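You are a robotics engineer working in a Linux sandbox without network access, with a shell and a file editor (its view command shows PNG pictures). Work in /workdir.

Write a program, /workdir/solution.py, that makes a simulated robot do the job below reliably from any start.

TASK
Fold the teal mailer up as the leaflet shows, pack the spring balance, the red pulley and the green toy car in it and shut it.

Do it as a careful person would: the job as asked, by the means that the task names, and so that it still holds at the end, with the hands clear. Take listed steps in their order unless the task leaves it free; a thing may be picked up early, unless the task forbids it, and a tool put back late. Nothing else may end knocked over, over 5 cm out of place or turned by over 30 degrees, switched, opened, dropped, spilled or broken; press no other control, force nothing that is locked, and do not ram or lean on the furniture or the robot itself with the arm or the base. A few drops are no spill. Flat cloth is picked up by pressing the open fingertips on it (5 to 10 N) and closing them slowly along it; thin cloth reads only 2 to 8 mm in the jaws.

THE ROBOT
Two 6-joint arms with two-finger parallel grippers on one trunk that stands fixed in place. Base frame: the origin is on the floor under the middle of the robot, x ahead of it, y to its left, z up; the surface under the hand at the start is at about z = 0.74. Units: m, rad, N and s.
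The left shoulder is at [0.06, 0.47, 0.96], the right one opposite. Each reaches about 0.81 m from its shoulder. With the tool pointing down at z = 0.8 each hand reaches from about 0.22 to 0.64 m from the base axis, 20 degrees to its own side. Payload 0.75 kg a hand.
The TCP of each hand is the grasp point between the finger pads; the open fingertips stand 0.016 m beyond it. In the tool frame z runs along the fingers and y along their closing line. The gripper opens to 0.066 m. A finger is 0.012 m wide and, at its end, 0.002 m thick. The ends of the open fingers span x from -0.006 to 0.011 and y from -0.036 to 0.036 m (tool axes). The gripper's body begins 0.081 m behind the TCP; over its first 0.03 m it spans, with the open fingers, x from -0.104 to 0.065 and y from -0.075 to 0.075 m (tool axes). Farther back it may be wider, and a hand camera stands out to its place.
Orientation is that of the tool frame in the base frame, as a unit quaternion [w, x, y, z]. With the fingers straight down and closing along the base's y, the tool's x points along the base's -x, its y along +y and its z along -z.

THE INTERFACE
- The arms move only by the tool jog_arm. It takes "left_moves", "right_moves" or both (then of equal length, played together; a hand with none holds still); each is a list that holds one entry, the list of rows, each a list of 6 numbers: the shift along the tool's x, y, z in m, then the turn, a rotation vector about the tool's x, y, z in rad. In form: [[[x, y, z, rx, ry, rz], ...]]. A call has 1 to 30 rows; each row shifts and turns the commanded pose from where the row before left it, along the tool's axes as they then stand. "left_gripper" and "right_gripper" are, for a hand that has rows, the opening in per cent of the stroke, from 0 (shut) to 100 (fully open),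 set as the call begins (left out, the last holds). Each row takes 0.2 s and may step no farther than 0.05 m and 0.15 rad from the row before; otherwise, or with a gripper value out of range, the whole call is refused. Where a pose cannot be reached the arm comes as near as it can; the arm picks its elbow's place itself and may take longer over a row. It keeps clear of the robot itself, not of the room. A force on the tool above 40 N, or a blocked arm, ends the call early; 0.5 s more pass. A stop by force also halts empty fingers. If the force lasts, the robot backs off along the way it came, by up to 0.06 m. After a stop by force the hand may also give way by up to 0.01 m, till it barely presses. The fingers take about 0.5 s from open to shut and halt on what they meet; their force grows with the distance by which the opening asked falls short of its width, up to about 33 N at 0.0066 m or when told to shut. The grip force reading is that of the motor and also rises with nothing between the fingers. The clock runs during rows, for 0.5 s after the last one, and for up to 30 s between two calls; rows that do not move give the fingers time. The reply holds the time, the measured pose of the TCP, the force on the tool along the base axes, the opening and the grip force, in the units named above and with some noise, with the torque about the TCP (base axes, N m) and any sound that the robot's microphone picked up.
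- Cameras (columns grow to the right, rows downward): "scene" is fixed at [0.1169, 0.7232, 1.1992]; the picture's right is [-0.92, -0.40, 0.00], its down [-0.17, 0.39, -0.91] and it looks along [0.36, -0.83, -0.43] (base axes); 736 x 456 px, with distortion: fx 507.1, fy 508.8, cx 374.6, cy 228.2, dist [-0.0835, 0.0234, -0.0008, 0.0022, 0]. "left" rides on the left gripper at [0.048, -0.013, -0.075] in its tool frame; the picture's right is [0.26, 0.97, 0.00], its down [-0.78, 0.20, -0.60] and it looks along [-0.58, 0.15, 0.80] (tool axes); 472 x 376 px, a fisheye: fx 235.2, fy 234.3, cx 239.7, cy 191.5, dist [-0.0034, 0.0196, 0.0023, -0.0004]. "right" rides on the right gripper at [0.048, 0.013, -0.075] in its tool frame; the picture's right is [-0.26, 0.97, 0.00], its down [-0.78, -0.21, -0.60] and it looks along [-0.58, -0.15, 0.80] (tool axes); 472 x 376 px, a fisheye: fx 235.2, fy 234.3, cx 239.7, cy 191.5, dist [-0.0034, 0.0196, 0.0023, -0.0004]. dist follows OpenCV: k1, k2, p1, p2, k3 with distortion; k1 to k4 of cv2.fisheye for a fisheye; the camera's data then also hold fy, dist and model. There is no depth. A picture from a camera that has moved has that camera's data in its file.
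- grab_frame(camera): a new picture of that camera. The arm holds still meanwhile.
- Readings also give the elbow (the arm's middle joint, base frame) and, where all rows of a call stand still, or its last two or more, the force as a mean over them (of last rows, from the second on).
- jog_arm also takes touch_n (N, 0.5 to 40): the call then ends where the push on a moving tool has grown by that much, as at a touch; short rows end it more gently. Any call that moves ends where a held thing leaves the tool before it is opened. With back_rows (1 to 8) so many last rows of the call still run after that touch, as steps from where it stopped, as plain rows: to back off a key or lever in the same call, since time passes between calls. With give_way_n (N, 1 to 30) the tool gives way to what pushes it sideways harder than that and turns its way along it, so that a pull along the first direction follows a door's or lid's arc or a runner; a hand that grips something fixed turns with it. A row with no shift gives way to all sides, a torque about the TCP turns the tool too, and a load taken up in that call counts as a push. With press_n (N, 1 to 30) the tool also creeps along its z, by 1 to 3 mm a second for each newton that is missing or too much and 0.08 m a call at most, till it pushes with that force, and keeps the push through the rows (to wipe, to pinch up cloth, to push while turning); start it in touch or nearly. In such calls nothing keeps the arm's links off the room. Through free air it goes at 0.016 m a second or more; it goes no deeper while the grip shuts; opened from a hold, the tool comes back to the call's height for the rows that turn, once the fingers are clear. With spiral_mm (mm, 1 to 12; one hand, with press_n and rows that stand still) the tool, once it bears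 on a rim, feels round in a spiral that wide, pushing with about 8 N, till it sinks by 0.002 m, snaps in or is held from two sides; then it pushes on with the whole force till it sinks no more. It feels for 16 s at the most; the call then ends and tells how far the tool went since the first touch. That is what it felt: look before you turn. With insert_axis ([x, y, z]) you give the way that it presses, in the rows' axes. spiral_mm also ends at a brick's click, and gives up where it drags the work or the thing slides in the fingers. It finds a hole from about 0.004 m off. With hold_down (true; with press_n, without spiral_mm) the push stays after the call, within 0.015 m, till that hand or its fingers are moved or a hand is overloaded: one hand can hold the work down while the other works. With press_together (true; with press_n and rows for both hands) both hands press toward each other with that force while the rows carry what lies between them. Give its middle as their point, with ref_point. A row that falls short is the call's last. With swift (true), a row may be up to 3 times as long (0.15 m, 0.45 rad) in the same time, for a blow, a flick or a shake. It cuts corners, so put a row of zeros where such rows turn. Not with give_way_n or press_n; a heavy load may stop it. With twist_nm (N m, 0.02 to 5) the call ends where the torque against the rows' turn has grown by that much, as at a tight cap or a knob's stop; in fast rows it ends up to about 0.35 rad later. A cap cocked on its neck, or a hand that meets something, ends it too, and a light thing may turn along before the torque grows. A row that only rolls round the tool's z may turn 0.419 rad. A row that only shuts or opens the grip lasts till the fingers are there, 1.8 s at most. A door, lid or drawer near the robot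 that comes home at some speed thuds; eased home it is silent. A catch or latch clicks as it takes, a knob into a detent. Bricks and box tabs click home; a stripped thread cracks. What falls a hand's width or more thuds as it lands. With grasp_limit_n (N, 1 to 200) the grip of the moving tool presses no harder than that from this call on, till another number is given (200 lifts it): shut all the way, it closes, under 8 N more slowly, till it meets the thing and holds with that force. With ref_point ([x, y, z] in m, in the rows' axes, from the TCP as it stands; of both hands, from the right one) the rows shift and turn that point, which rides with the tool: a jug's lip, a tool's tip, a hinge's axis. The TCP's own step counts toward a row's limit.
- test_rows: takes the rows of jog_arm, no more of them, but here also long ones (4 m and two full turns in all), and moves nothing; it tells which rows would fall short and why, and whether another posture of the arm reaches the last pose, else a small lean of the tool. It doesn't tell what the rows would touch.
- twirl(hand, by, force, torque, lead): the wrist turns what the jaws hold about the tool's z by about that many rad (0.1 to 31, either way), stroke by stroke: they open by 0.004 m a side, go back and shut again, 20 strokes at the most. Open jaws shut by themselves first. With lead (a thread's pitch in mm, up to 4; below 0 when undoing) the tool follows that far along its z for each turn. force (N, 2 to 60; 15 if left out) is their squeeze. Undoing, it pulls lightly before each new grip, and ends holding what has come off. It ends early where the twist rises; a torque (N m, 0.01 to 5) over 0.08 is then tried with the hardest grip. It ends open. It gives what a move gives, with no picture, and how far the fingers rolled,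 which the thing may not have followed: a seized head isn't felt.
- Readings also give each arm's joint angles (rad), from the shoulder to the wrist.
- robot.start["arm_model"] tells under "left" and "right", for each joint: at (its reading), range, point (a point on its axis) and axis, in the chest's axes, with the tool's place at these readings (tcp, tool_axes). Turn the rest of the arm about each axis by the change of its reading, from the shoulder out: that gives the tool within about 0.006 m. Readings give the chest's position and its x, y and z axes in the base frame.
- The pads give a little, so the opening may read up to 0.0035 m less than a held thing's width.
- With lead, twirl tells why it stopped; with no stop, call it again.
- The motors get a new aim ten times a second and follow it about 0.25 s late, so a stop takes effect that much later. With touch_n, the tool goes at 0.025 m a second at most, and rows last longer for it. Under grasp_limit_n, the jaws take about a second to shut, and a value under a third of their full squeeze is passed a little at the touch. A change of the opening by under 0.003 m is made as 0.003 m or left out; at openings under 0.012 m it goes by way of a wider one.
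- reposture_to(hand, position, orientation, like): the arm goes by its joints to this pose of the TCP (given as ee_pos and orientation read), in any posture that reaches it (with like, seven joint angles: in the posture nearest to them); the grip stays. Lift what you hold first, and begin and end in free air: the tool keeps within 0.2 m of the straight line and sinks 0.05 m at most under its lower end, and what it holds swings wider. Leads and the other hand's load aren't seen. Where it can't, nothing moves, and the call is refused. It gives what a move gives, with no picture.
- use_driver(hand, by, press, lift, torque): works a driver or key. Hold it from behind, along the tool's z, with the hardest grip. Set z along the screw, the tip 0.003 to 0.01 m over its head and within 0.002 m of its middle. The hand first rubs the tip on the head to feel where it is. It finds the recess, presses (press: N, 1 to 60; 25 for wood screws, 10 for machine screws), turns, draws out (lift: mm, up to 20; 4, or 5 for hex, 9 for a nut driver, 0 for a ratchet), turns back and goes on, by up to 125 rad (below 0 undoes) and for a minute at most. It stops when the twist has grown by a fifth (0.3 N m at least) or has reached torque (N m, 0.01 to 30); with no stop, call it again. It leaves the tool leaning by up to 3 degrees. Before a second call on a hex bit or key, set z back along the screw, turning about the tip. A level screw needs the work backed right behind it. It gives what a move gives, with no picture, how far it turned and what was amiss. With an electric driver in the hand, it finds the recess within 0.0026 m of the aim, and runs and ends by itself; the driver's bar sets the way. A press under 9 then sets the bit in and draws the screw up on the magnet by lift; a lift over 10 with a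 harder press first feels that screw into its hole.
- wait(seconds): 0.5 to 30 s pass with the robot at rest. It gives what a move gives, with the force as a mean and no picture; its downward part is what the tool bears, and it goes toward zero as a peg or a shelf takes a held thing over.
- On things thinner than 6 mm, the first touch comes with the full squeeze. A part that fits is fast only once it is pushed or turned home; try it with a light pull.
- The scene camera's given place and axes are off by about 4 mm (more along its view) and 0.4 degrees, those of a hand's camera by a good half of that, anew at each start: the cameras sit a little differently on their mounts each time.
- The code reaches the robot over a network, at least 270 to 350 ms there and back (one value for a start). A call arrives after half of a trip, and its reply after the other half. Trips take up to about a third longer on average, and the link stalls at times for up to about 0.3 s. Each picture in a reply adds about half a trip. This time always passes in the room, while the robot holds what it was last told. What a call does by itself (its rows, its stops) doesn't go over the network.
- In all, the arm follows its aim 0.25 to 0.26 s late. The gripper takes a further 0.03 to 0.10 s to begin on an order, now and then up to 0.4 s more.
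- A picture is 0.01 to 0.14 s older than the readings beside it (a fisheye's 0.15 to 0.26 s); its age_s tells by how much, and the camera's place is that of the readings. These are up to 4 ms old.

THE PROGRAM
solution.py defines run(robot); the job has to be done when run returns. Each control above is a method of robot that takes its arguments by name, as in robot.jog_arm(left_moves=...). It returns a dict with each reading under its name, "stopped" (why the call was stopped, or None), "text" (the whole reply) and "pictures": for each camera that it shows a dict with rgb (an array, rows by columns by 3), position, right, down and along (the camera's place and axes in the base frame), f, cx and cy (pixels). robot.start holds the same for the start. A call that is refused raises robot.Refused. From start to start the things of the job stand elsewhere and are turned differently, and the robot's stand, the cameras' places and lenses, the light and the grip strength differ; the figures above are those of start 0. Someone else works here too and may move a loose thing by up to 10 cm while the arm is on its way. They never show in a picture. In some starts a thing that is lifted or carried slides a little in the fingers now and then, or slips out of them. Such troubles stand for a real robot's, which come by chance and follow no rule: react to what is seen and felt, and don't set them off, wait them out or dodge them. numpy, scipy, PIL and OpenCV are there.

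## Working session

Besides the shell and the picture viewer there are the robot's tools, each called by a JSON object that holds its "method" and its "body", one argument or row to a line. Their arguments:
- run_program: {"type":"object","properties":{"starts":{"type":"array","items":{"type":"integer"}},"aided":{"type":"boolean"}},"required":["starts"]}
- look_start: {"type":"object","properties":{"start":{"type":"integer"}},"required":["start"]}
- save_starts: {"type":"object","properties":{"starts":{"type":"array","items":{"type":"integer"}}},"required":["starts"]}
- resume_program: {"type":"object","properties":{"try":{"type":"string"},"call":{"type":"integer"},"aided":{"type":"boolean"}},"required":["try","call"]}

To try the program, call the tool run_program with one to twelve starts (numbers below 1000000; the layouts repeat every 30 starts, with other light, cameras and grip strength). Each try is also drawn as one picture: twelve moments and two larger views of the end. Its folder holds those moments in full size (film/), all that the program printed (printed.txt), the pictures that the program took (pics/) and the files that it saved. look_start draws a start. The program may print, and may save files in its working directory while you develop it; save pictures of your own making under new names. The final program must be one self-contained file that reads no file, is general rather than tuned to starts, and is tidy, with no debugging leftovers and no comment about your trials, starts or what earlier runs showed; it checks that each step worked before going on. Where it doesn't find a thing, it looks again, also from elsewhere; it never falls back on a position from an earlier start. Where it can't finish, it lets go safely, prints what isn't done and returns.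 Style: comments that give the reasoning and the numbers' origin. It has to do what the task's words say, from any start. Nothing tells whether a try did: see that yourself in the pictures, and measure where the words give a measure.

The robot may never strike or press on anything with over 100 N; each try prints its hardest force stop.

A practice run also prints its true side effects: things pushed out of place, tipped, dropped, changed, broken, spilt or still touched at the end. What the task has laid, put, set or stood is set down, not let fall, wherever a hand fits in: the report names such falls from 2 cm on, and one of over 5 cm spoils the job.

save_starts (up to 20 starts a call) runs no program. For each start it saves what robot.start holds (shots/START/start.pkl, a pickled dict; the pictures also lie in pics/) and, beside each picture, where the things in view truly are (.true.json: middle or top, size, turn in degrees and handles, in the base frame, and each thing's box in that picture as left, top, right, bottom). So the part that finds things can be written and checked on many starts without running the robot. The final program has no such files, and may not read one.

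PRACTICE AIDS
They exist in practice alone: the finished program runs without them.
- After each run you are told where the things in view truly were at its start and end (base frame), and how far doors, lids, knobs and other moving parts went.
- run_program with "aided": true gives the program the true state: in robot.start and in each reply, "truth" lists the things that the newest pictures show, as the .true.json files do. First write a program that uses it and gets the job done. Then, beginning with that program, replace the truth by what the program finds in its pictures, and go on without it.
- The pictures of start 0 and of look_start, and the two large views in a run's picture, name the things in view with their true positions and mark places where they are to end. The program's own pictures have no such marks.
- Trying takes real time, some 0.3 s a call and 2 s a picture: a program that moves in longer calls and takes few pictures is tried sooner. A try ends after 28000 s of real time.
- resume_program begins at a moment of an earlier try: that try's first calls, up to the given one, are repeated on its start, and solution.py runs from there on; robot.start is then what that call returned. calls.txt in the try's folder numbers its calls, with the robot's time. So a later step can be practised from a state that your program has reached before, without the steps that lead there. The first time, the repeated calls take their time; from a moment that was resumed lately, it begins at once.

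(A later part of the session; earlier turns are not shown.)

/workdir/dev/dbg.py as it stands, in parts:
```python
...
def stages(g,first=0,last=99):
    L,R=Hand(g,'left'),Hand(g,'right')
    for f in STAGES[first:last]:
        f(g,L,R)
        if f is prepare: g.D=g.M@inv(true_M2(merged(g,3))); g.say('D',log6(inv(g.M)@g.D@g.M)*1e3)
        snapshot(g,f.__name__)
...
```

```bash
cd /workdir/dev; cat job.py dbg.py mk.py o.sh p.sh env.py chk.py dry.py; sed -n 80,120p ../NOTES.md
```

```text
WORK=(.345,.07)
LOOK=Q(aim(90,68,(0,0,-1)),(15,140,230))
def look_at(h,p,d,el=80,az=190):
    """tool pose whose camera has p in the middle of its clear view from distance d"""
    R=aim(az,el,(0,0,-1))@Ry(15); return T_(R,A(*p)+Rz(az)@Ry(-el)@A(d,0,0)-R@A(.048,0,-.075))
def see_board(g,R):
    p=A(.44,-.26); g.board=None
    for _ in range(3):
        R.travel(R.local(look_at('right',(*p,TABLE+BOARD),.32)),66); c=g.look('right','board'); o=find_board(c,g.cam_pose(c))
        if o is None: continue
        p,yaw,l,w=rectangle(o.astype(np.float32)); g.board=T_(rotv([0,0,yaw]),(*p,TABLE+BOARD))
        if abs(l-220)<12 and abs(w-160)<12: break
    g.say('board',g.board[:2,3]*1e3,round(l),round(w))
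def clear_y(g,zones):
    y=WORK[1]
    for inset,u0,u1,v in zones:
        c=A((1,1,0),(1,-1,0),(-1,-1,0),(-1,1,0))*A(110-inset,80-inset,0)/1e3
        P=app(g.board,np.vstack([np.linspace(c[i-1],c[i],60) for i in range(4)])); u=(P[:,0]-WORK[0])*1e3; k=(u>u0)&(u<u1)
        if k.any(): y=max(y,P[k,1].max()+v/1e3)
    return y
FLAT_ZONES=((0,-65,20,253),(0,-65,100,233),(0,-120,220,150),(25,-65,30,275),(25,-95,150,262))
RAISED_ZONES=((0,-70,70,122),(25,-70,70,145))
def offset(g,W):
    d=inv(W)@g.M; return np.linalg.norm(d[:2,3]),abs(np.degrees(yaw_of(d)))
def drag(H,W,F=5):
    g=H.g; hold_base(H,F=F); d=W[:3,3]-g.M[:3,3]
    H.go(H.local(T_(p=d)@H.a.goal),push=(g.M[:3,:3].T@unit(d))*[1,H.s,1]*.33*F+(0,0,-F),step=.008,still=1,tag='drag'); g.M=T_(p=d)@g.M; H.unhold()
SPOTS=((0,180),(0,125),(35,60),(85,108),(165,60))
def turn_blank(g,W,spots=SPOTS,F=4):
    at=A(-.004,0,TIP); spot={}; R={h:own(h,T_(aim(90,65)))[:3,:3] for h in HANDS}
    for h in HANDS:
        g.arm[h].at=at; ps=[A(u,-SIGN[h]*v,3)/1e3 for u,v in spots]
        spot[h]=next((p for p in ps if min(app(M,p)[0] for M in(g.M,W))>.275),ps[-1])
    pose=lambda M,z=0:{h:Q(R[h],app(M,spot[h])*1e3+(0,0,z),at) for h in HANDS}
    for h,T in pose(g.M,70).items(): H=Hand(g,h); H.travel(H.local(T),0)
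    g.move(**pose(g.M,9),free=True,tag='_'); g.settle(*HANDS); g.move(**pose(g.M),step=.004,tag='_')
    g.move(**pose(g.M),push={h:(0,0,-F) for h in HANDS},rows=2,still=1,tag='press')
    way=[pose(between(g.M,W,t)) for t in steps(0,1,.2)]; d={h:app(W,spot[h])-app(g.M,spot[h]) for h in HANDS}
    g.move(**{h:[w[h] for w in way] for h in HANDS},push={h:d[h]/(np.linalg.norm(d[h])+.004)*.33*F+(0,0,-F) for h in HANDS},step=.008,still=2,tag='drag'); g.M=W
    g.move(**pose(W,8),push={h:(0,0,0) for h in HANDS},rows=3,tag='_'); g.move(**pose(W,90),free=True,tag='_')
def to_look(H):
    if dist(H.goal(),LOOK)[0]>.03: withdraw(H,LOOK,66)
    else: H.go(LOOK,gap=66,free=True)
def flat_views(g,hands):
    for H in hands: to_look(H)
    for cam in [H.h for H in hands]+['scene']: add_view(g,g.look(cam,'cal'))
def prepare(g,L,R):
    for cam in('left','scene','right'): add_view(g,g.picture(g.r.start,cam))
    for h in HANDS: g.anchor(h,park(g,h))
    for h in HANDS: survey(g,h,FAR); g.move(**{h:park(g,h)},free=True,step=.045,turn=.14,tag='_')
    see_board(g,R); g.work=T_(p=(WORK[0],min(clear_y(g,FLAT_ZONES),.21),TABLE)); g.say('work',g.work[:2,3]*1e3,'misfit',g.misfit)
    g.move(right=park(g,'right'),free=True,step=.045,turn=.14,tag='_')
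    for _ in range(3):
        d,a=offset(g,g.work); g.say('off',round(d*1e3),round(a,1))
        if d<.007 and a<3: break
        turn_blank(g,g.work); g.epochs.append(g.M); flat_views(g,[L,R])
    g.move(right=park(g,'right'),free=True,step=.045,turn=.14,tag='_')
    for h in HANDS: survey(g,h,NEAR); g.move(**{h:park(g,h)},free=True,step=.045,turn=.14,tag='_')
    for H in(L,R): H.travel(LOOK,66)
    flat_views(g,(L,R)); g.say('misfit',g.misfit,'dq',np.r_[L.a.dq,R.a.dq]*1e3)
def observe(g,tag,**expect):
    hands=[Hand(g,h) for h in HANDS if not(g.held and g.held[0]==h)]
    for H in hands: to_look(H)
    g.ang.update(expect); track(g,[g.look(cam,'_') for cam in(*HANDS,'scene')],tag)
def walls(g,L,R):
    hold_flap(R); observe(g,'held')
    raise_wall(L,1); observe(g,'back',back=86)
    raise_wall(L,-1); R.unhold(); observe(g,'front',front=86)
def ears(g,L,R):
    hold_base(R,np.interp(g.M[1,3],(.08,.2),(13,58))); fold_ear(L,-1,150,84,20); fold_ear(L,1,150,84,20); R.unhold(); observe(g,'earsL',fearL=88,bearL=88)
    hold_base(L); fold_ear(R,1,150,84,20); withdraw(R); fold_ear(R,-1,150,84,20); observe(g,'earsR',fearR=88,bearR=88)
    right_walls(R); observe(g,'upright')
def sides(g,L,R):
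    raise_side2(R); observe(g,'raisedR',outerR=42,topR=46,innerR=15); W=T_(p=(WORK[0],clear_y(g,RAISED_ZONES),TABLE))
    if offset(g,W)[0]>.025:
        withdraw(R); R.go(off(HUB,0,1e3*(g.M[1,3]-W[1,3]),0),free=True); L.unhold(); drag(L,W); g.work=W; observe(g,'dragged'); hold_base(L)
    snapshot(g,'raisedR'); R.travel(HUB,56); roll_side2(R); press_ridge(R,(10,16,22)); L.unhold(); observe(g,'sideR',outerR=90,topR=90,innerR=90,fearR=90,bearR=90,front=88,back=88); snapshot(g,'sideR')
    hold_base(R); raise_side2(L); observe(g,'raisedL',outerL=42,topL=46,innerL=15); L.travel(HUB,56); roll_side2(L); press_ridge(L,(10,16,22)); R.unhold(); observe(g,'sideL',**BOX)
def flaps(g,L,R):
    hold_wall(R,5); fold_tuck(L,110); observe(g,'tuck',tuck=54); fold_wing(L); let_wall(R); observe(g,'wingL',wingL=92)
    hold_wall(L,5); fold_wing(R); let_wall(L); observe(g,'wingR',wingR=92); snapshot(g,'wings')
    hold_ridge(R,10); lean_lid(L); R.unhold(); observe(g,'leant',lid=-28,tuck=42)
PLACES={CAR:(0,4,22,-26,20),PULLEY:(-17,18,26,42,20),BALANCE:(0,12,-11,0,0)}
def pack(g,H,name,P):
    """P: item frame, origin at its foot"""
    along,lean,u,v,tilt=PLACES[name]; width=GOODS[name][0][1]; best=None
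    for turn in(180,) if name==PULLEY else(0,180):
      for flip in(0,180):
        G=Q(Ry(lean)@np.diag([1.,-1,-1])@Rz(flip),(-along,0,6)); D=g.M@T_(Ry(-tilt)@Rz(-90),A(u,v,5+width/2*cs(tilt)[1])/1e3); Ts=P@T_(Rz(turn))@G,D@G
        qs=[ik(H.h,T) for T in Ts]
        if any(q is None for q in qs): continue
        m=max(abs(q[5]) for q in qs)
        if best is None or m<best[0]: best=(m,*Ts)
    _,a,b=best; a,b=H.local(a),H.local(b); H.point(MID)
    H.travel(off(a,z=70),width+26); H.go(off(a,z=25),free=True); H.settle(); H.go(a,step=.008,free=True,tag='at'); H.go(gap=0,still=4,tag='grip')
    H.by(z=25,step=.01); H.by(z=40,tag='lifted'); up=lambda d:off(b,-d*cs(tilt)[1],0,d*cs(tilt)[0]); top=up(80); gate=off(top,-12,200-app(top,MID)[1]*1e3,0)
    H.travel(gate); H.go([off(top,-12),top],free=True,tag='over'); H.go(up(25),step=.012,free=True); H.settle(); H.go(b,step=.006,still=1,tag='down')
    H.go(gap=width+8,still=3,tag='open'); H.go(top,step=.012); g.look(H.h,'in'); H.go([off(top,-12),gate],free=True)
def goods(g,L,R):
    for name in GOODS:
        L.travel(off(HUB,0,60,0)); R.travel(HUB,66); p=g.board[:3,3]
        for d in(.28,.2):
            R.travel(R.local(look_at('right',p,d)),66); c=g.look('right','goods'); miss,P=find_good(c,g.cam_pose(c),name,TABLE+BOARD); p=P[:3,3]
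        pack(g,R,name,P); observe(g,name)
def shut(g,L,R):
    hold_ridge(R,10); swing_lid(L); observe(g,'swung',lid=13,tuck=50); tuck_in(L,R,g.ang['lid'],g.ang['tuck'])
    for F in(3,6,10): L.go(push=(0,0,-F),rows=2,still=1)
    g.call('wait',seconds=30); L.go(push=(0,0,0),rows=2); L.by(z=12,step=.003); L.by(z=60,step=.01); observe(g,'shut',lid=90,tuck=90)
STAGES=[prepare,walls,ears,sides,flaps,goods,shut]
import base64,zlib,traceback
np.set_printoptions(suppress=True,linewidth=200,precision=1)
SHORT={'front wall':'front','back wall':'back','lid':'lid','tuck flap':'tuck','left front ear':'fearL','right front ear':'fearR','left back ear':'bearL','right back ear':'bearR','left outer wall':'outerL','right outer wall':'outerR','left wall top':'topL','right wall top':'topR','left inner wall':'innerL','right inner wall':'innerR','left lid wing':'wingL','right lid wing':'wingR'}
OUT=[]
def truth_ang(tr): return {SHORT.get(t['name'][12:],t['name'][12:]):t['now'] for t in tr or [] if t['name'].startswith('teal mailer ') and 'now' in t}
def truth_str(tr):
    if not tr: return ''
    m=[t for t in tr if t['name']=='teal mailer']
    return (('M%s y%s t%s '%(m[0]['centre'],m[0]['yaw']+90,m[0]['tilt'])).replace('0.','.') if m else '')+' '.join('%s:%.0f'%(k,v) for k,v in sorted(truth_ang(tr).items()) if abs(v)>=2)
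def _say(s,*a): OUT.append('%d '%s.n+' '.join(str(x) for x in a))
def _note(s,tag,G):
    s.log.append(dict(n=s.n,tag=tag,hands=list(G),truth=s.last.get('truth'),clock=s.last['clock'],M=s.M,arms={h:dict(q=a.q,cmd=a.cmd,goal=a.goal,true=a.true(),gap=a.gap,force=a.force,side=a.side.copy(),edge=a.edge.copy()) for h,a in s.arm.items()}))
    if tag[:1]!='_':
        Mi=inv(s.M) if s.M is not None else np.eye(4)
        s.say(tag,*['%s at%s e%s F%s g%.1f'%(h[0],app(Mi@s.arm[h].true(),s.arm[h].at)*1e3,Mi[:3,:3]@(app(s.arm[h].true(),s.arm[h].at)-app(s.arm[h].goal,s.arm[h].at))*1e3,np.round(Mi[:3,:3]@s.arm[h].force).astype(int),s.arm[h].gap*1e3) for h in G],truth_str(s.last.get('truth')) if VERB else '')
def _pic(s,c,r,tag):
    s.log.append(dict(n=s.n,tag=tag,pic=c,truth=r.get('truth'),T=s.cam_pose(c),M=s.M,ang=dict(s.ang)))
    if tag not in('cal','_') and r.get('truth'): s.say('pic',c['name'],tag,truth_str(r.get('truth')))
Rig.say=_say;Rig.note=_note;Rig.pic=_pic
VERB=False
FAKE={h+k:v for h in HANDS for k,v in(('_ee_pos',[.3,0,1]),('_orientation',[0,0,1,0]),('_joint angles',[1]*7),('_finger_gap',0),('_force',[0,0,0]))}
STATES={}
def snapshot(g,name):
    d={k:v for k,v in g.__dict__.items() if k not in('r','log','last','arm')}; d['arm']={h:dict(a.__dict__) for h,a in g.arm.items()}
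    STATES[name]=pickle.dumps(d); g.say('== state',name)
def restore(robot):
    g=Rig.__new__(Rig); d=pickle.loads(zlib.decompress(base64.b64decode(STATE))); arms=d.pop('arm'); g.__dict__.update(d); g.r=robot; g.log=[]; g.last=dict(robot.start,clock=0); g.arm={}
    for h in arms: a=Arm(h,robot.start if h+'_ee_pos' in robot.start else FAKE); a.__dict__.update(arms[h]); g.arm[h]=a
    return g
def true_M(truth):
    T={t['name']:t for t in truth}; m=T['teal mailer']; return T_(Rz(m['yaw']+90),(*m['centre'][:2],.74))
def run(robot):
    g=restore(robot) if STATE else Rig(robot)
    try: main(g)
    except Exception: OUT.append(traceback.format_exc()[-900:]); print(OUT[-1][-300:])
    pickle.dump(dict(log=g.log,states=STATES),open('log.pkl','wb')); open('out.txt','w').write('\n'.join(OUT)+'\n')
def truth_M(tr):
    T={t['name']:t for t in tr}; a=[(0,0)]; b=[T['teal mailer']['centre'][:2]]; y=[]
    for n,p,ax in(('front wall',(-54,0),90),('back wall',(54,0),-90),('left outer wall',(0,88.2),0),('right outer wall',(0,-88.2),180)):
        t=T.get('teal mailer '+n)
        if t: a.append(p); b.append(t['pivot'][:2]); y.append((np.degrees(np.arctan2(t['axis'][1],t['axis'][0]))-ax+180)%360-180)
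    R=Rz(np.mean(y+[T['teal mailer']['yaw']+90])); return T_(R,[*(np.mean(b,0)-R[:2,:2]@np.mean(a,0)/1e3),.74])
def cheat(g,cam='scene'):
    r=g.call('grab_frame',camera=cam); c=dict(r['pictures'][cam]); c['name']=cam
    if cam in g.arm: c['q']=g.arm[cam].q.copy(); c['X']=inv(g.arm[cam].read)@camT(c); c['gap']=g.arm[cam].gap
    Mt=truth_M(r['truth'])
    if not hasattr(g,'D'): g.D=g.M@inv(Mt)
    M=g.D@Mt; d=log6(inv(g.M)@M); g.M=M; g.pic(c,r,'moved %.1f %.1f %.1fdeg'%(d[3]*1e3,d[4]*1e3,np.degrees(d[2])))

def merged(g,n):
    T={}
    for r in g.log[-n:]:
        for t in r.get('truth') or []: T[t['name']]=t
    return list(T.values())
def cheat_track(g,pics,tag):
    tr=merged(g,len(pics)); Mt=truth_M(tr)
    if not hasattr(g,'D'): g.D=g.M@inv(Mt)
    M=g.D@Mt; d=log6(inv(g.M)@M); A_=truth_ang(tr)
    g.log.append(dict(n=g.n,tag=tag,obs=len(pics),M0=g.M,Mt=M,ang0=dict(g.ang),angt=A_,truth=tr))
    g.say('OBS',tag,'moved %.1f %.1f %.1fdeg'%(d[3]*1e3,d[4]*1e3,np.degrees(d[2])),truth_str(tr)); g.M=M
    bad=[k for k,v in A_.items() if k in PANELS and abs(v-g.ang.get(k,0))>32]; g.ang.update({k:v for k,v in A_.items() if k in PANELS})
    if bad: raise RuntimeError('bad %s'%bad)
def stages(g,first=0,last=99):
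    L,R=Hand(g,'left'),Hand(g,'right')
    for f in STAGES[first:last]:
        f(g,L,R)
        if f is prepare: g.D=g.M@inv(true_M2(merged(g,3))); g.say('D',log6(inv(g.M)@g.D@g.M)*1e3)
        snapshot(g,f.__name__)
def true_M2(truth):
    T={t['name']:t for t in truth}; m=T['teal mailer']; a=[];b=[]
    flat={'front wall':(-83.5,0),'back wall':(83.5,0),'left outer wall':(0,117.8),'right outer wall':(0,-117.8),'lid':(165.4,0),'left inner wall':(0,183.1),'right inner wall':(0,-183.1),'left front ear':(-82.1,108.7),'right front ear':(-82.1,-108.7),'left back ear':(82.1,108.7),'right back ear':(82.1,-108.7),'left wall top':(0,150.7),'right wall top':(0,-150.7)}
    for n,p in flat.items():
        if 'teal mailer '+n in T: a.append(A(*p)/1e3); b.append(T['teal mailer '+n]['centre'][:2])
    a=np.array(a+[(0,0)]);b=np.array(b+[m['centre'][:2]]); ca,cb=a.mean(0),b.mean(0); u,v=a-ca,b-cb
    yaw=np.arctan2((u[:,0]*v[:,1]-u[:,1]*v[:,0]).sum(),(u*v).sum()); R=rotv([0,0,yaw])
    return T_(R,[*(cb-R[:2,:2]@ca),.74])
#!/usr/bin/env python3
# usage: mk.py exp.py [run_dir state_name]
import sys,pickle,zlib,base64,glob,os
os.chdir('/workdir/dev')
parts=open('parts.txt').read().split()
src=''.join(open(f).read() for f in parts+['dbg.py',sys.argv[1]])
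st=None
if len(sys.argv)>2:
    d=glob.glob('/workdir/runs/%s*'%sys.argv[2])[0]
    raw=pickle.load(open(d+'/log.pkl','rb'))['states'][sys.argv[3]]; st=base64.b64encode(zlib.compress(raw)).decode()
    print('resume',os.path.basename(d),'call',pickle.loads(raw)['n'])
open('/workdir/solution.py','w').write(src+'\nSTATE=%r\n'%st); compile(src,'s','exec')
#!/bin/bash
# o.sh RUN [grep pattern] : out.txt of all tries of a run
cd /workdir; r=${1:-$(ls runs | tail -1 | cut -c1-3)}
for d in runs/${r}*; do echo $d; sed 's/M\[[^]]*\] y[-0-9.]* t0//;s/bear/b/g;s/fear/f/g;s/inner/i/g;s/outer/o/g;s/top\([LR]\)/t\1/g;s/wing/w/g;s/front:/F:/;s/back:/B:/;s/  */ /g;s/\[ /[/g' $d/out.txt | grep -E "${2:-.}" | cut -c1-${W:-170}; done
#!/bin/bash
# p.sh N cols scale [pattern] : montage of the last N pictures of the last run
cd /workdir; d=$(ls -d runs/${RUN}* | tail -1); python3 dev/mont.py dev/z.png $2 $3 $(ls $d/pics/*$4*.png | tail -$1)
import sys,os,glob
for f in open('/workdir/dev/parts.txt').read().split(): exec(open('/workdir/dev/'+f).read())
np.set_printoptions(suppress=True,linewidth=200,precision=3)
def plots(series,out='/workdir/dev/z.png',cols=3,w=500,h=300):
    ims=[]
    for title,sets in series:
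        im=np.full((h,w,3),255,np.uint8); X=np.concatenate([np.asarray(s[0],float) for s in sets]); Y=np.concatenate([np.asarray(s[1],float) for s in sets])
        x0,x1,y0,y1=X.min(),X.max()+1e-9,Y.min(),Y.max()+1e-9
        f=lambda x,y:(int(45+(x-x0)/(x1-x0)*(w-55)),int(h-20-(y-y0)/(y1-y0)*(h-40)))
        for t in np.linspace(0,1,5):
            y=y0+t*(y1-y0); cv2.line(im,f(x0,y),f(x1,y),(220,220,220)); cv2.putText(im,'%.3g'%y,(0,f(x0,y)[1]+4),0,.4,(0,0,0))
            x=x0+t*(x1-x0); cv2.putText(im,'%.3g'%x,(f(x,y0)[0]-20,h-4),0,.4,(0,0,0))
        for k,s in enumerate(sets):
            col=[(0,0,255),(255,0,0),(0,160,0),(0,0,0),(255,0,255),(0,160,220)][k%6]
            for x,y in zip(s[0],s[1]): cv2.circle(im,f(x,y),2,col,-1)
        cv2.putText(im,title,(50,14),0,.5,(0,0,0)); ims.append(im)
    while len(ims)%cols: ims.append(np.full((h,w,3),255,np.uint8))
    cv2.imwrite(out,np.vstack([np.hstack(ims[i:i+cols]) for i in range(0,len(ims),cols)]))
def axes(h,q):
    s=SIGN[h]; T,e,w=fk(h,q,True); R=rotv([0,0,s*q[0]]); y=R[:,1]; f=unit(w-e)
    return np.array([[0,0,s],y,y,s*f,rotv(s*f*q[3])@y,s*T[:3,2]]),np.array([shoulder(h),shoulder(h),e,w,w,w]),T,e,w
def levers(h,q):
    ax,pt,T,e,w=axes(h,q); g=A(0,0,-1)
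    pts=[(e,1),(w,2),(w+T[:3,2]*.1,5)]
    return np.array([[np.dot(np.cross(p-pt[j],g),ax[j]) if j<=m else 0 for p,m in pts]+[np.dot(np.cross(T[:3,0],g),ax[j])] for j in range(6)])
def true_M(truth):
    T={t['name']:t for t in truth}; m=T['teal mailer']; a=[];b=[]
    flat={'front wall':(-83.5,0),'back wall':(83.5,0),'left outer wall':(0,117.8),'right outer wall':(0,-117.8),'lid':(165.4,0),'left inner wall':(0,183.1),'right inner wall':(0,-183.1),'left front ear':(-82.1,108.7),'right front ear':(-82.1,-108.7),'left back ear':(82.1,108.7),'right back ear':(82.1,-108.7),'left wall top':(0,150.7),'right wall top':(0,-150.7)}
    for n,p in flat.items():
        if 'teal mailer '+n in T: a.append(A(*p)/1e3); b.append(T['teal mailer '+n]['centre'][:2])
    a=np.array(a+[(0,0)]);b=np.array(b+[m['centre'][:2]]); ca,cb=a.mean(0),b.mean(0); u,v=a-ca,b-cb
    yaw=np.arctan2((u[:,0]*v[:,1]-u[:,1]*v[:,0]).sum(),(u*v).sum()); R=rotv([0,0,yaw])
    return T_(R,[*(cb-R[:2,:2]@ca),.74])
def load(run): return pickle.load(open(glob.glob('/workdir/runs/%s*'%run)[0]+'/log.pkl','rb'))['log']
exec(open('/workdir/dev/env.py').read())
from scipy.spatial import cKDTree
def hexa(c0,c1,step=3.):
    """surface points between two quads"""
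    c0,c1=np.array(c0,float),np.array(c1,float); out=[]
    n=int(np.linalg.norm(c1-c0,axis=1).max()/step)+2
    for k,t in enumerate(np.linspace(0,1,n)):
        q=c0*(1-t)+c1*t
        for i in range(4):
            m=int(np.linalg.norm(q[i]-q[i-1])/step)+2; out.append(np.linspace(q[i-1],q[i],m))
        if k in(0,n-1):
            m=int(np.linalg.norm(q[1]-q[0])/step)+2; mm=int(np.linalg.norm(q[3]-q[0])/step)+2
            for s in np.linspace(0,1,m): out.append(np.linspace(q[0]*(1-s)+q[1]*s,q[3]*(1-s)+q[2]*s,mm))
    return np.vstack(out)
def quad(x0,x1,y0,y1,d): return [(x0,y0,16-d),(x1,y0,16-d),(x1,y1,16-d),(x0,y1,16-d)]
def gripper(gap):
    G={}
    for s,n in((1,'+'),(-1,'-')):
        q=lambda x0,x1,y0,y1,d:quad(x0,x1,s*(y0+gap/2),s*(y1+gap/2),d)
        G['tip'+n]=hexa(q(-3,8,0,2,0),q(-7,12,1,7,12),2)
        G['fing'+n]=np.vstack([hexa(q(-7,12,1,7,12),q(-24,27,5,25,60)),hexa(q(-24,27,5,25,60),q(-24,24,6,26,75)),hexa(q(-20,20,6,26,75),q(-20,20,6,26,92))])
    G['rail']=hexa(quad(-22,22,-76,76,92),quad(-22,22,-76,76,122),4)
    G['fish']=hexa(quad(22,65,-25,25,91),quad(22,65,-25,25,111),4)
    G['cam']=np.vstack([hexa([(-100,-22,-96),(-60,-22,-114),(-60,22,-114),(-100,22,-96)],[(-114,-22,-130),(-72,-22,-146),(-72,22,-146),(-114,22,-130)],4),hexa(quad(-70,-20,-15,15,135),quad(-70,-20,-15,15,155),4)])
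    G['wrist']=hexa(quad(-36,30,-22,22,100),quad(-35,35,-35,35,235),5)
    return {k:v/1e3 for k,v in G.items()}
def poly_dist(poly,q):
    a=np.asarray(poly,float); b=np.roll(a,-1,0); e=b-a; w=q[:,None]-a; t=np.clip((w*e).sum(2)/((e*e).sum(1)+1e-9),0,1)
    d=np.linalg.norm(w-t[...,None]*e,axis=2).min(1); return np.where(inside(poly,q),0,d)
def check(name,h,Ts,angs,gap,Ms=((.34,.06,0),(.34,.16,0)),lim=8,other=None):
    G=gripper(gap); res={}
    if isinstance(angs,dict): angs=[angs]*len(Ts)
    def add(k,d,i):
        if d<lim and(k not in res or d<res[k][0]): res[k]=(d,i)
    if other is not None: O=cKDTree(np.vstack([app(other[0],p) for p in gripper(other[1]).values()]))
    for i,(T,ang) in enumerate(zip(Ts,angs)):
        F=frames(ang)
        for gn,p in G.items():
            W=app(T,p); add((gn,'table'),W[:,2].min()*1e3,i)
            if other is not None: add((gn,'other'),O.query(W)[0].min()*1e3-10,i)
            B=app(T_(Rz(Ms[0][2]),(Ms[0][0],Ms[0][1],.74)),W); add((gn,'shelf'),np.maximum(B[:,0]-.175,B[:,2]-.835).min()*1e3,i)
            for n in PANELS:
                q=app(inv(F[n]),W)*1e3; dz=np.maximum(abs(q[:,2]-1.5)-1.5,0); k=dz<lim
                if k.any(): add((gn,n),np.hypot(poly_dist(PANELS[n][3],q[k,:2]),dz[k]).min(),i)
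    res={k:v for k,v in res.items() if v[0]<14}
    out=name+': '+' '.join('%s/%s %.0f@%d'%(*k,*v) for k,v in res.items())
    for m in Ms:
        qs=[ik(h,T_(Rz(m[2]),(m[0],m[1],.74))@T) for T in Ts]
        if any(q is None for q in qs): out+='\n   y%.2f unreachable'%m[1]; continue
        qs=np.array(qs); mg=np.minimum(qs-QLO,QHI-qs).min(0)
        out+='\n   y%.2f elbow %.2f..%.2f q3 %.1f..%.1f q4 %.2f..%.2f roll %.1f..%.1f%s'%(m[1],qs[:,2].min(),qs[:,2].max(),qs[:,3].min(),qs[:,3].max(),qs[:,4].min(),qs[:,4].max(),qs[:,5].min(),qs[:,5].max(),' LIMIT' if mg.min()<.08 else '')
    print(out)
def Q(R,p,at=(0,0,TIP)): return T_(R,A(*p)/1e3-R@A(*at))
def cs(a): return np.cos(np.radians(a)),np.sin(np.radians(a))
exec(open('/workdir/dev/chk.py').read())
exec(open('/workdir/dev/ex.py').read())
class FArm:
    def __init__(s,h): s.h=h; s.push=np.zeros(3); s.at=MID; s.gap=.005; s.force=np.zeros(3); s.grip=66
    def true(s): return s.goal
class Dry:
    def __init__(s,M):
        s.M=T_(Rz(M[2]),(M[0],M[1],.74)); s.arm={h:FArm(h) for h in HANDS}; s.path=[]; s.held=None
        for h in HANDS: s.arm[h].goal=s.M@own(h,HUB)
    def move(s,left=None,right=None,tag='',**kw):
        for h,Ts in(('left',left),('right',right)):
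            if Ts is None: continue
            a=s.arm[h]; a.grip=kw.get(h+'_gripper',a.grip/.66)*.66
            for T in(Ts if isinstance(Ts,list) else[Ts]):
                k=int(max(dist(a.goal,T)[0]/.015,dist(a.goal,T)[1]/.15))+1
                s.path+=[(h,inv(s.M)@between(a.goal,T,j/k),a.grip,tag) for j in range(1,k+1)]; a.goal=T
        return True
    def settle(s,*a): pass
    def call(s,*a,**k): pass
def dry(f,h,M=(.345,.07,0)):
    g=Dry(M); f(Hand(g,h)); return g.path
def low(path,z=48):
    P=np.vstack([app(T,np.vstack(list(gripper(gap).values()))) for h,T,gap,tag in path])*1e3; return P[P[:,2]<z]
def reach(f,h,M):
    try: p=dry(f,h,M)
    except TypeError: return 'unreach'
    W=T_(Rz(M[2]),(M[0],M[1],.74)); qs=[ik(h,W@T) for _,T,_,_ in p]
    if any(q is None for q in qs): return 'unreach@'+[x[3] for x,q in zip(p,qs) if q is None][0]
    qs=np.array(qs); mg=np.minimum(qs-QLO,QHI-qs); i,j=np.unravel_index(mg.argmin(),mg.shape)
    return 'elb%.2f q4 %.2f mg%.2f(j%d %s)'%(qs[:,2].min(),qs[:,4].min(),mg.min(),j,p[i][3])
```

```bash
cd /workdir; cat > dev/e2.py <<'E'
VERB=True
track=cheat_track
def main(g): stages(g,3,99)
E
python3 dev/mk.py e2.py 056_start13 ears
```

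```text
resume 056_start13 call 279
```

{"method": "resume_program", "body": {
  "try": "056_start13",
  "call": 279,
  "aided": true
}}

```text
start 13: the program ran to its end; ended at 872 s after 119 calls; force stops 0; side effects: kit box is still touched; picture: runs/057_start13/film.png
truly, at the start (base frame, m): teal mailer middle [0.275, 0.096, 0.741], turned -124.0 degrees; spring balance middle [0.399, -0.286, 0.77], turned 127.0 degrees; teal mailer inside top [0.278, 0.094, 0.743], turned -124.0 degrees; red pulley middle [0.344, -0.329, 0.77], turned 127.0 degrees; green toy car middle [0.457, -0.246, 0.774], turned 127.0 degrees; goods board middle [0.4, -0.288, 0.754], turned 127.0 degrees; teal mailer right back ear middle [0.283, -0.04, 0.741], turned to 0.0 degrees (shut 90.0, open 0.0); teal mailer back wall middle [0.344, 0.049, 0.741], turned to -0.0 degrees (shut 90.0, open 0.0); teal mailer right outer wall middle [0.209, -0.002, 0.741], turned to -0.0 degrees (shut 90.0, open 0.0); teal mailer right wall top middle [0.191, -0.029, 0.741], turned to 0.0 degrees (shut 90.0, open 0.0); teal mailer right lid wing middle [0.358, -0.078, 0.741], turned to 0.0 degrees (shut 90.0, open 0.0); teal mailer lid middle [0.412, 0.004, 0.741], turned to -0.0 degrees (shut 90.0, open 0.0); teal mailer right inner wall middle [0.173, -0.056, 0.741], turned to 0.0 degrees (shut 90.0, open 0.0); teal mailer right front ear middle [0.146, 0.051, 0.741], turned to -0.0 degrees (shut 90.0, open 0.0); teal mailer front wall middle [0.206, 0.142, 0.741], turned to 0.0 degrees (shut 90.0, open 0.0); teal mailer left back ear middle [0.404, 0.141, 0.741], turned to 0.0 degrees (shut 90.0, open 0.0)
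truly, at the end (base frame, m): teal mailer middle [0.345, 0.083, 0.741], turned -91.0 degrees; spring balance middle [0.399, -0.286, 0.77], turned 127.0 degrees; teal mailer inside top [0.349, 0.083, 0.743], turned -91.0 degrees; red pulley middle [0.344, -0.329, 0.77], turned 127.0 degrees; teal mailer front wall middle [0.29, 0.085, 0.771], turned to 88.0 degrees (shut 90.0, open 0.0); teal mailer right inner wall middle [0.343, 0.002, 0.771], turned to 88.9 degrees (shut 90.0, open 0.0); teal mailer right outer wall middle [0.343, -0.005, 0.771], turned to 89.5 degrees (shut 90.0, open 0.0); teal mailer right wall top middle [0.343, -0.002, 0.801], turned to 90.4 degrees (shut 90.0, open 0.0); teal mailer right back ear middle [0.374, -0.002, 0.77], turned to 89.5 degrees (shut 90.0, open 0.0); teal mailer back wall middle [0.4, 0.082, 0.771], turned to 88.2 degrees (shut 90.0, open 0.0); teal mailer left front ear middle [0.315, 0.171, 0.77], turned to 85.2 degrees (shut 90.0, open 0.0); teal mailer left back ear middle [0.378, 0.168, 0.77], turned to 88.2 degrees (shut 90.0, open 0.0); teal mailer lid middle [0.402, 0.082, 0.853], turned to 0.7 degrees (shut 90.0, open 0.0); teal mailer right lid wing middle [0.399, -0.016, 0.853], turned to 1.4 degrees (shut 90.0, open 0.0); teal mailer left lid wing middle [0.404, 0.181, 0.853], turned to 0.0 degrees (shut 90.0, open 0.0); teal mailer left outer wall middle [0.347, 0.201, 0.742], turned to 0.0 degrees (shut 90.0, open 0.0)
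truly, parts that move: teal mailer right back ear turns from 90 (shut) to 0 (open) degrees: 0 at the start, -8.1 to 149 on the way, 89.5 at the end; teal mailer back wall turns from 90 (shut) to 0 (open) degrees: -0 at the start, -0.2 to 90.5 on the way, 88.2 at the end; teal mailer right outer wall turns from 90 (shut) to 0 (open) degrees: -0 at the start, -6.1 to 91.4 on the way, 89.5 at the end; teal mailer right wall top turns from 90 (shut) to 0 (open) degrees: 0 at the start, -0.4 to 90.4 on the way, 90.4 at the end; teal mailer right lid wing turns from 90 (shut) to 0 (open) degrees: 0 at the start, 0 to 8.6 on the way, 1.4 at the end; teal mailer lid turns from 90 (shut) to 0 (open) degrees: -0 at the start, -0 to 1.7 on the way, 0.7 at the end; teal mailer right inner wall turns from 90 (shut) to 0 (open) degrees: 0 at the start, 0 to 110.6 on the way, 88.9 at the end; teal mailer right front ear turns from 90 (shut) to 0 (open) degrees: -0 at the start, -9.9 to 144.4 on the way, 89.4 at the end
[g.look(cam,'_') for cam in(*HANDS,'scene')],tag)
                          ~~~~~^^^^^^^^^^^^^^^^^^^^^^^^^^^^^^^^^^^^^^^^^^^^^^^^^^^^
  File "solution.py", line 735, in cheat_track
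    if bad: raise RuntimeError('bad %s'%bad)
            ^^^^^^^^^^^^^^^^^^^^^^^^^^^^^^^^
RuntimeError: bad ['outerL']
```

```bash
cd /workdir; W=230 dev/o.sh 057 | cut -c1-230 | sed 's/fL:[0-9]* //;s/bL:[0-9]* //'
```

```text
runs/057_start13
284 touch r at[-21.6 -220.3 -0. ] e[-1.6 -2.3 0.4] F[-1 -4 15] g66.0 B:82 bR:89 fR:86 F:84
285 side r at[-21.5 -212.6 -0.1] e[-1.5 -2.6 0.3] F[-6 -19 12] g66.0 B:82 bR:89 fR:86 F:84
286 up r at[-21.4 -212.3 5.1] e[-1.4 -0.3 -1.5] F[3 -3 -4] g66.0 B:82 bR:89 fR:86 F:84 oR:2
287 arc r at[-21.2 -198.6 39.8] e[-1.2 0.4 1.7] F[-2 -8 1] g66.0 B:82 bR:89 fR:86 F:84 iR:26 tR:14
289 dwelt r at[-20.8 -197.7 40.1] e[-0.8 1.4 2. ] F[-6 -15 9] g66.0 B:82 bR:89 fR:86 F:84 iR:32 tR:9
291 off r at[-19.5 -226.3 30.6] e[0.5 -0.6 -1.4] F[4 4 -3] g66.0 B:82 bR:89 fR:86 F:84 iR:13
296 down r at[-6.9 -191.1 22.3] e[2.1 2.1 2.5] F[-2 -2 2] g56.1 B:82 bR:89 fR:86 F:84 iR:13
297 under r at[-6.6 -148.5 27.6] e[2.4 2.1 0.6] F[-2 -3 2] g56.1 B:82 bR:89 fR:86 F:84 iR:21 oR:7 tR:6
298 raise r at[-8.4 -138.8 55.5] e[0.6 0.1 -2.1] F[0 -1 -5] g56.1 B:82 bR:89 fR:86 F:84 iR:20 oR:22 tR:7
299 raise r at[-7. -116.6 82.5] e[2. -0.1 -1.8] F[-1 -1 -4] g56.1 B:82 bR:89 fR:86 F:84 iR:18 oR:47 tR:5
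300 raise r at[-6.1 -90.8 98. ] e[2.9 0.1 1.5] F[-3 -6 1] g56.1 B:82 bR:89 fR:86 F:84 iR:18 oR:68 tR:5
301 raise r at[-5.7 -62.3 102.3] e[3.3 0.3 3. ] F[-4 -6 0] g56.1 B:82 bR:89 fR:89 F:84 iR:18 oR:87 tR:5
302 top r at[-5.1 -54.7 99.8] e[3.9 0.4 2.6] F[-4 -7 3] g56.1 B:82 bR:90 fR:90 F:84 iR:22 oR:90 tR:10
303 top r at[-4.9 -48.5 96.4] e[4.1 -0.1 4.6] F[-4 -8 4] g56.1 B:82 bR:97 fR:100 F:84 iR:29 oR:91 tR:18
304 top r at[-5. -42.3 89.9] e[4. 1.6 5.3] F[-4 -8 5] g56.1 B:82 bR:99 fR:102 F:84 iR:29 oR:91 tR:37
305 top r at[-5. -38.5 81.5] e[4. 3.2 5.1] F[-3 -6 4] g55.8 B:82 bR:99 fR:102 F:84 iR:29 oR:91 tR:59
306 top r at[-5.1 -39.5 76.3] e[3.9 2.1 6.4] F[-3 -4 4] g55.8 B:82 bR:89 fR:89 F:84 iR:26 oR:89 tR:75
308 dwelt r at[-5.4 -41.9 71.3] e[3.6 -0.3 1.4] F[4 3 5] g55.5 B:83 bR:89 fR:89 F:84 iR:28 oR:88 tR:88
309 back r at[-9. -113. 75.7] e[-0. -1.4 -1.2] F[3 5 -2] g56.1 B:82 bR:89 fR:86 F:84 iR:14 oR:50 tR:46
310 off r at[-9.5 -138.2 75.9] e[-0.5 -1.6 -1. ] F[3 4 -2] g56.1 B:82 bR:89 fR:86 F:84 iR:13 oR:42 tR:41
315 OBS raisedR moved 0.5 1.0 0.0deg B:82 bR:89 fR:86 F:84 oR:42 tR:41
315 == state raisedR
319 ell r at[-9.7 -137.9 80.6] e[-0.7 -0.1 -0.1] F[-2 -4 1] g55.8 B:82 bR:89 fR:86 F:84 iR:13 oR:53 tR:45
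320 ell r at[-8.1 -98.7 79.9] e[0.9 0.1 1. ] F[-3 -5 2] g55.8 B:82 bR:89 fR:86 F:84 iR:15 oR:74 tR:54
321 ell r at[-6.6 -74.8 67. ] e[2.4 1.1 2.9] F[-3 -7 1] g55.8 B:82 bR:89 fR:89 F:84 iR:17 oR:87 tR:62
322 ell r at[-6.2 -71.4 49.9] e[2.8 1.5 2.5] F[-2 -6 4] g56.1 B:82 bR:89 fR:89 F:84 iR:22 oR:88 tR:80
323 roll r at[-6.5 -73.6 36.8] e[2.5 -1. -0.7] F[-2 -5 4] g52.2 B:83 bR:90 fR:89 F:84 iR:37 oR:88 tR:86
324 roll r at[-7.7 -72.4 29.7] e[1.3 0.3 -0.5] F[-2 -5 4] g42.3 B:83 bR:89 fR:89 F:84 iR:48 oR:88 tR:88
325 roll r at[-9.8 -76.2 24.1] e[-0.8 -0.1 -0.7] F[-2 -5 2] g34.2 B:83 bR:89 fR:89 F:84 iR:62 oR:88 tR:89
326 level r at[-9.7 -79.1 23.9] e[-0.7 -0.1 -0.2] F[-2 -6 -2] g21.0 B:84 bR:90 fR:90 F:84 iR:74 oR:89 tR:90
327 home r at[-9.5 -84.3 25.4] e[-0.5 0.2 1.3] F[2 8 -4] g8.4 B:83 bR:90 fR:90 F:84 iR:111 oR:90 tR:70
330 light r at[-11.2 -84.1 37.7] e[-2.2 0.4 -0.3] F[2 7 1] g11.4 B:83 bR:89 fR:89 F:84 iR:103 oR:90 tR:71
331 drag r at[-17.7 -87.7 11.9] e[-8.7 -3.2 -16.1] F[2 5 6] g9.0 B:82 bR:90 fR:90 F:84 iR:106 oR:90 tR:74
334 away r at[-8.7 -85.6 102.3] e[0.3 -1.1 -0.7] F[0 -1 -4] g36.0 B:82 bR:89 fR:90 F:84 iR:104 oR:90 tR:75
339 near r at[-9.2 -84.5 62.6] e[-1.2 -2. -0.4] F[-1 -1 5] g0.0 B:83 bR:90 fR:90 F:84 iR:102 oR:90 tR:77
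340 ! heard: click, click
340 press10 r at[-9.1 -84.4 62.1] e[-1.1 -1.9 -0.9] F[1 -2 17] g0.0 B:83 bR:90 fR:90 F:88 iR:98 oR:90 tR:81
341 press16 r at[-9.4 -83.2 60.9] e[-1.4 -0.7 -2.1] F[1 4 22] g0.0 B:88 bR:90 fR:90 F:88 iR:91 oR:90 tR:90
342 press22 r at[-9.1 -84.5 61.1] e[-1.1 -2. -1.9] F[3 6 24] g0.0 B:88 bR:89 fR:89 F:88 iR:89 oR:89 tR:90
344 up r at[-7.6 -83.1 115.6] e[0.4 -0.6 2.6] F[0 -1 -3] g0.0 B:88 bR:89 fR:89 F:88 iR:89 oR:90 tR:90
355 OBS sideR moved -4.9 -1.3 1.5deg bR:90 fR:89 iR:89 oR:90 tR:90
355 == state sideR
362 hold r at[-17.3 -14.4 1.1] e[-0.3 -1.4 -1.9] F[-1 1 18] g0.0 B:88 bR:90 fR:89 F:88 iR:89 oR:90 tR:90
367 touch l at[-21.6 217.1 2.6] e[-1.6 -0.9 3. ] F[-1 2 18] g65.4 B:88 bR:90 fR:89 F:88 iR:89 oR:90 tR:90
368 side l at[-18.5 204.1 3. ] e[1.5 -5.9 3.4] F[-3 6 8] g66.0 B:88 bR:90 fR:89 F:88 iR:89 oR:90 tR:90
369 up l at[-22.7 192.5 11.2] e[-2.7 -13.5 4.6] F[1 0 -3] g66.0 B:88 bR:90 fR:89 F:88 iR:89 oR:90 tR:90
370 arc l at[-22.4 184.2 40.6] e[-2.4 -8.9 2.4] F[0 0 -4] g66.0 B:88 bR:90 fR:89 F:88 iR:89 oR:90 tR:90
372 dwelt l at[-21.8 184.9 39. ] e[-1.8 -8.2 0.9] F[1 0 2] g66.0 B:88 bR:89 fR:89 F:88 iR:89 oR:90 tR:90
374 off l at[-17.8 221.1 31.7] e[2.2 1.5 -0.3] F[4 -2 -2] g66.0 B:88 bR:89 fR:89 F:88 iR:89 oR:90 tR:90
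379 down l at[-9.6 193.2 19.7] e[-0.6 -0.1 -0.2] F[-3 1 1] g55.8 B:88 bR:89 fR:89 F:88 iR:89 oR:90 tR:90
380 under l at[-7.6 150.9 26.5] e[1.4 0.3 -0.5] F[-3 1 2] g55.8 bR:89 fR:89 F:88 iR:89 oR:90 tR:90
381 raise l at[-7.9 139.2 58.3] e[1.1 0.2 0.8] F[0 1 -3] g55.8 B:88 bR:89 fR:89 F:88 iR:89 oR:90 tR:90
382 raise l at[-4.6 117.1 85.1] e[4.4 0.6 0.8] F[0 0 -3] g55.8 B:88 bR:89 fR:89 F:88 iR:89 oR:90 tR:90
383 raise l at[-4.7 90.8 100.3] e[4.3 -0.2 3.8] F[1 0 -4] g55.8 B:88 bR:90 fR:89 F:88 iR:89 oR:90 tR:90
384 raise l at[-4.3 62. 99.8] e[4.7 -0.6 0.4] F[-2 2 1] g55.8 B:88 bR:90 fR:89 F:88 iR:89 oR:90 tR:90
385 top l at[-6.4 54.3 97.5] e[2.6 -0.8 0.3] F[-3 2 2] g55.8 B:88 bR:90 fR:89 F:88 iR:89 oR:90 tR:90
386 top l at[-7.1 48.8 91.7] e[1.9 0.3 -0.1] F[-4 2 1] g55.8 B:88 bR:90 fR:89 F:88 iR:89 oR:90 tR:90
387 top l at[-6.8 43.7 86. ] e[2.2 -0.1 1.4] F[-3 3 1] g55.8 B:88 bR:90 fR:89 F:88 iR:89 oR:90 tR:90
388 top l at[-6.6 41.5 77.3] e[2.4 -0.1 0.9] F[-2 3 2] g55.8 B:88 bR:90 fR:89 F:88 iR:89 oR:90 tR:90
389 top l at[-7.3 42. 69.8] e[1.7 0.4 -0.2] F[-2 3 1] g55.8 B:88 bR:90 fR:89 F:88 iR:89 oR:90 tR:90
391 dwelt l at[-11.5 44.1 69.8] e[-2.5 2.5 -0.1] F[3 -3 -3] g55.8 B:88 bR:90 fR:89 F:88 iR:89 oR:90 tR:90
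392 back l at[-12.3 112.9 74.7] e[-3.3 1.3 -2.2] F[0 -1 1] g55.8 B:88 bR:90 fR:89 F:88 iR:89 oR:90 tR:90
393 off l at[-10.8 137.4 78.5] e[-1.8 0.8 1.6] F[4 -2 -3] g55.8 B:88 bR:90 fR:89 F:88 iR:89 oR:90 tR:90
398 OBS raisedL moved 0.7 6.4 1.4deg B:88 bR:90 F:88 iR:89 oR:90 tR:90
707, in run
 try: main(g)
 ~~~~^^^
 File "solution.py", line 752, in main
 def main(g): stages(g,3,99)
 ~~~~~~^^^^^^^^
 File "solution.py", line 739, in stages
 f(g,L,R)
 ~^^^^^^^
 File "solution.py", line 642, in sides
 hold_base(R); raise_side2(L); observe(g,'raisedL',oL=42,tL=46,iL=15); L.travel(HUB,56); roll_side2(L); press_ridge(L,(10,16,22)); R.unhold(); observe(g,'sideL',**BOX)
 ~~~~~~~^^^^^^^^^^^^^^^^^^^^^^^^^^^^^^^^^^^^^^^^^
 File "solution.py", line 628, in observe
 g.ang.update(expect); track(g,[g.look(cam,'_') for cam in(*HANDS,'scene')],tag)
 ~~~~~^^^^^^^^^^^^^^^^^^^^^^^^^^^^^^^^^^^^^^^^^^^^^^^^^^^^
 File "solution.py", line 735, in cheat_track
 if bad: raise RuntimeError('bad %s'%bad)
 ^^^^^^^^^^^^^^^^^^^^^^^^^^^^^^^^
RuntimeError: bad ['oL']
```

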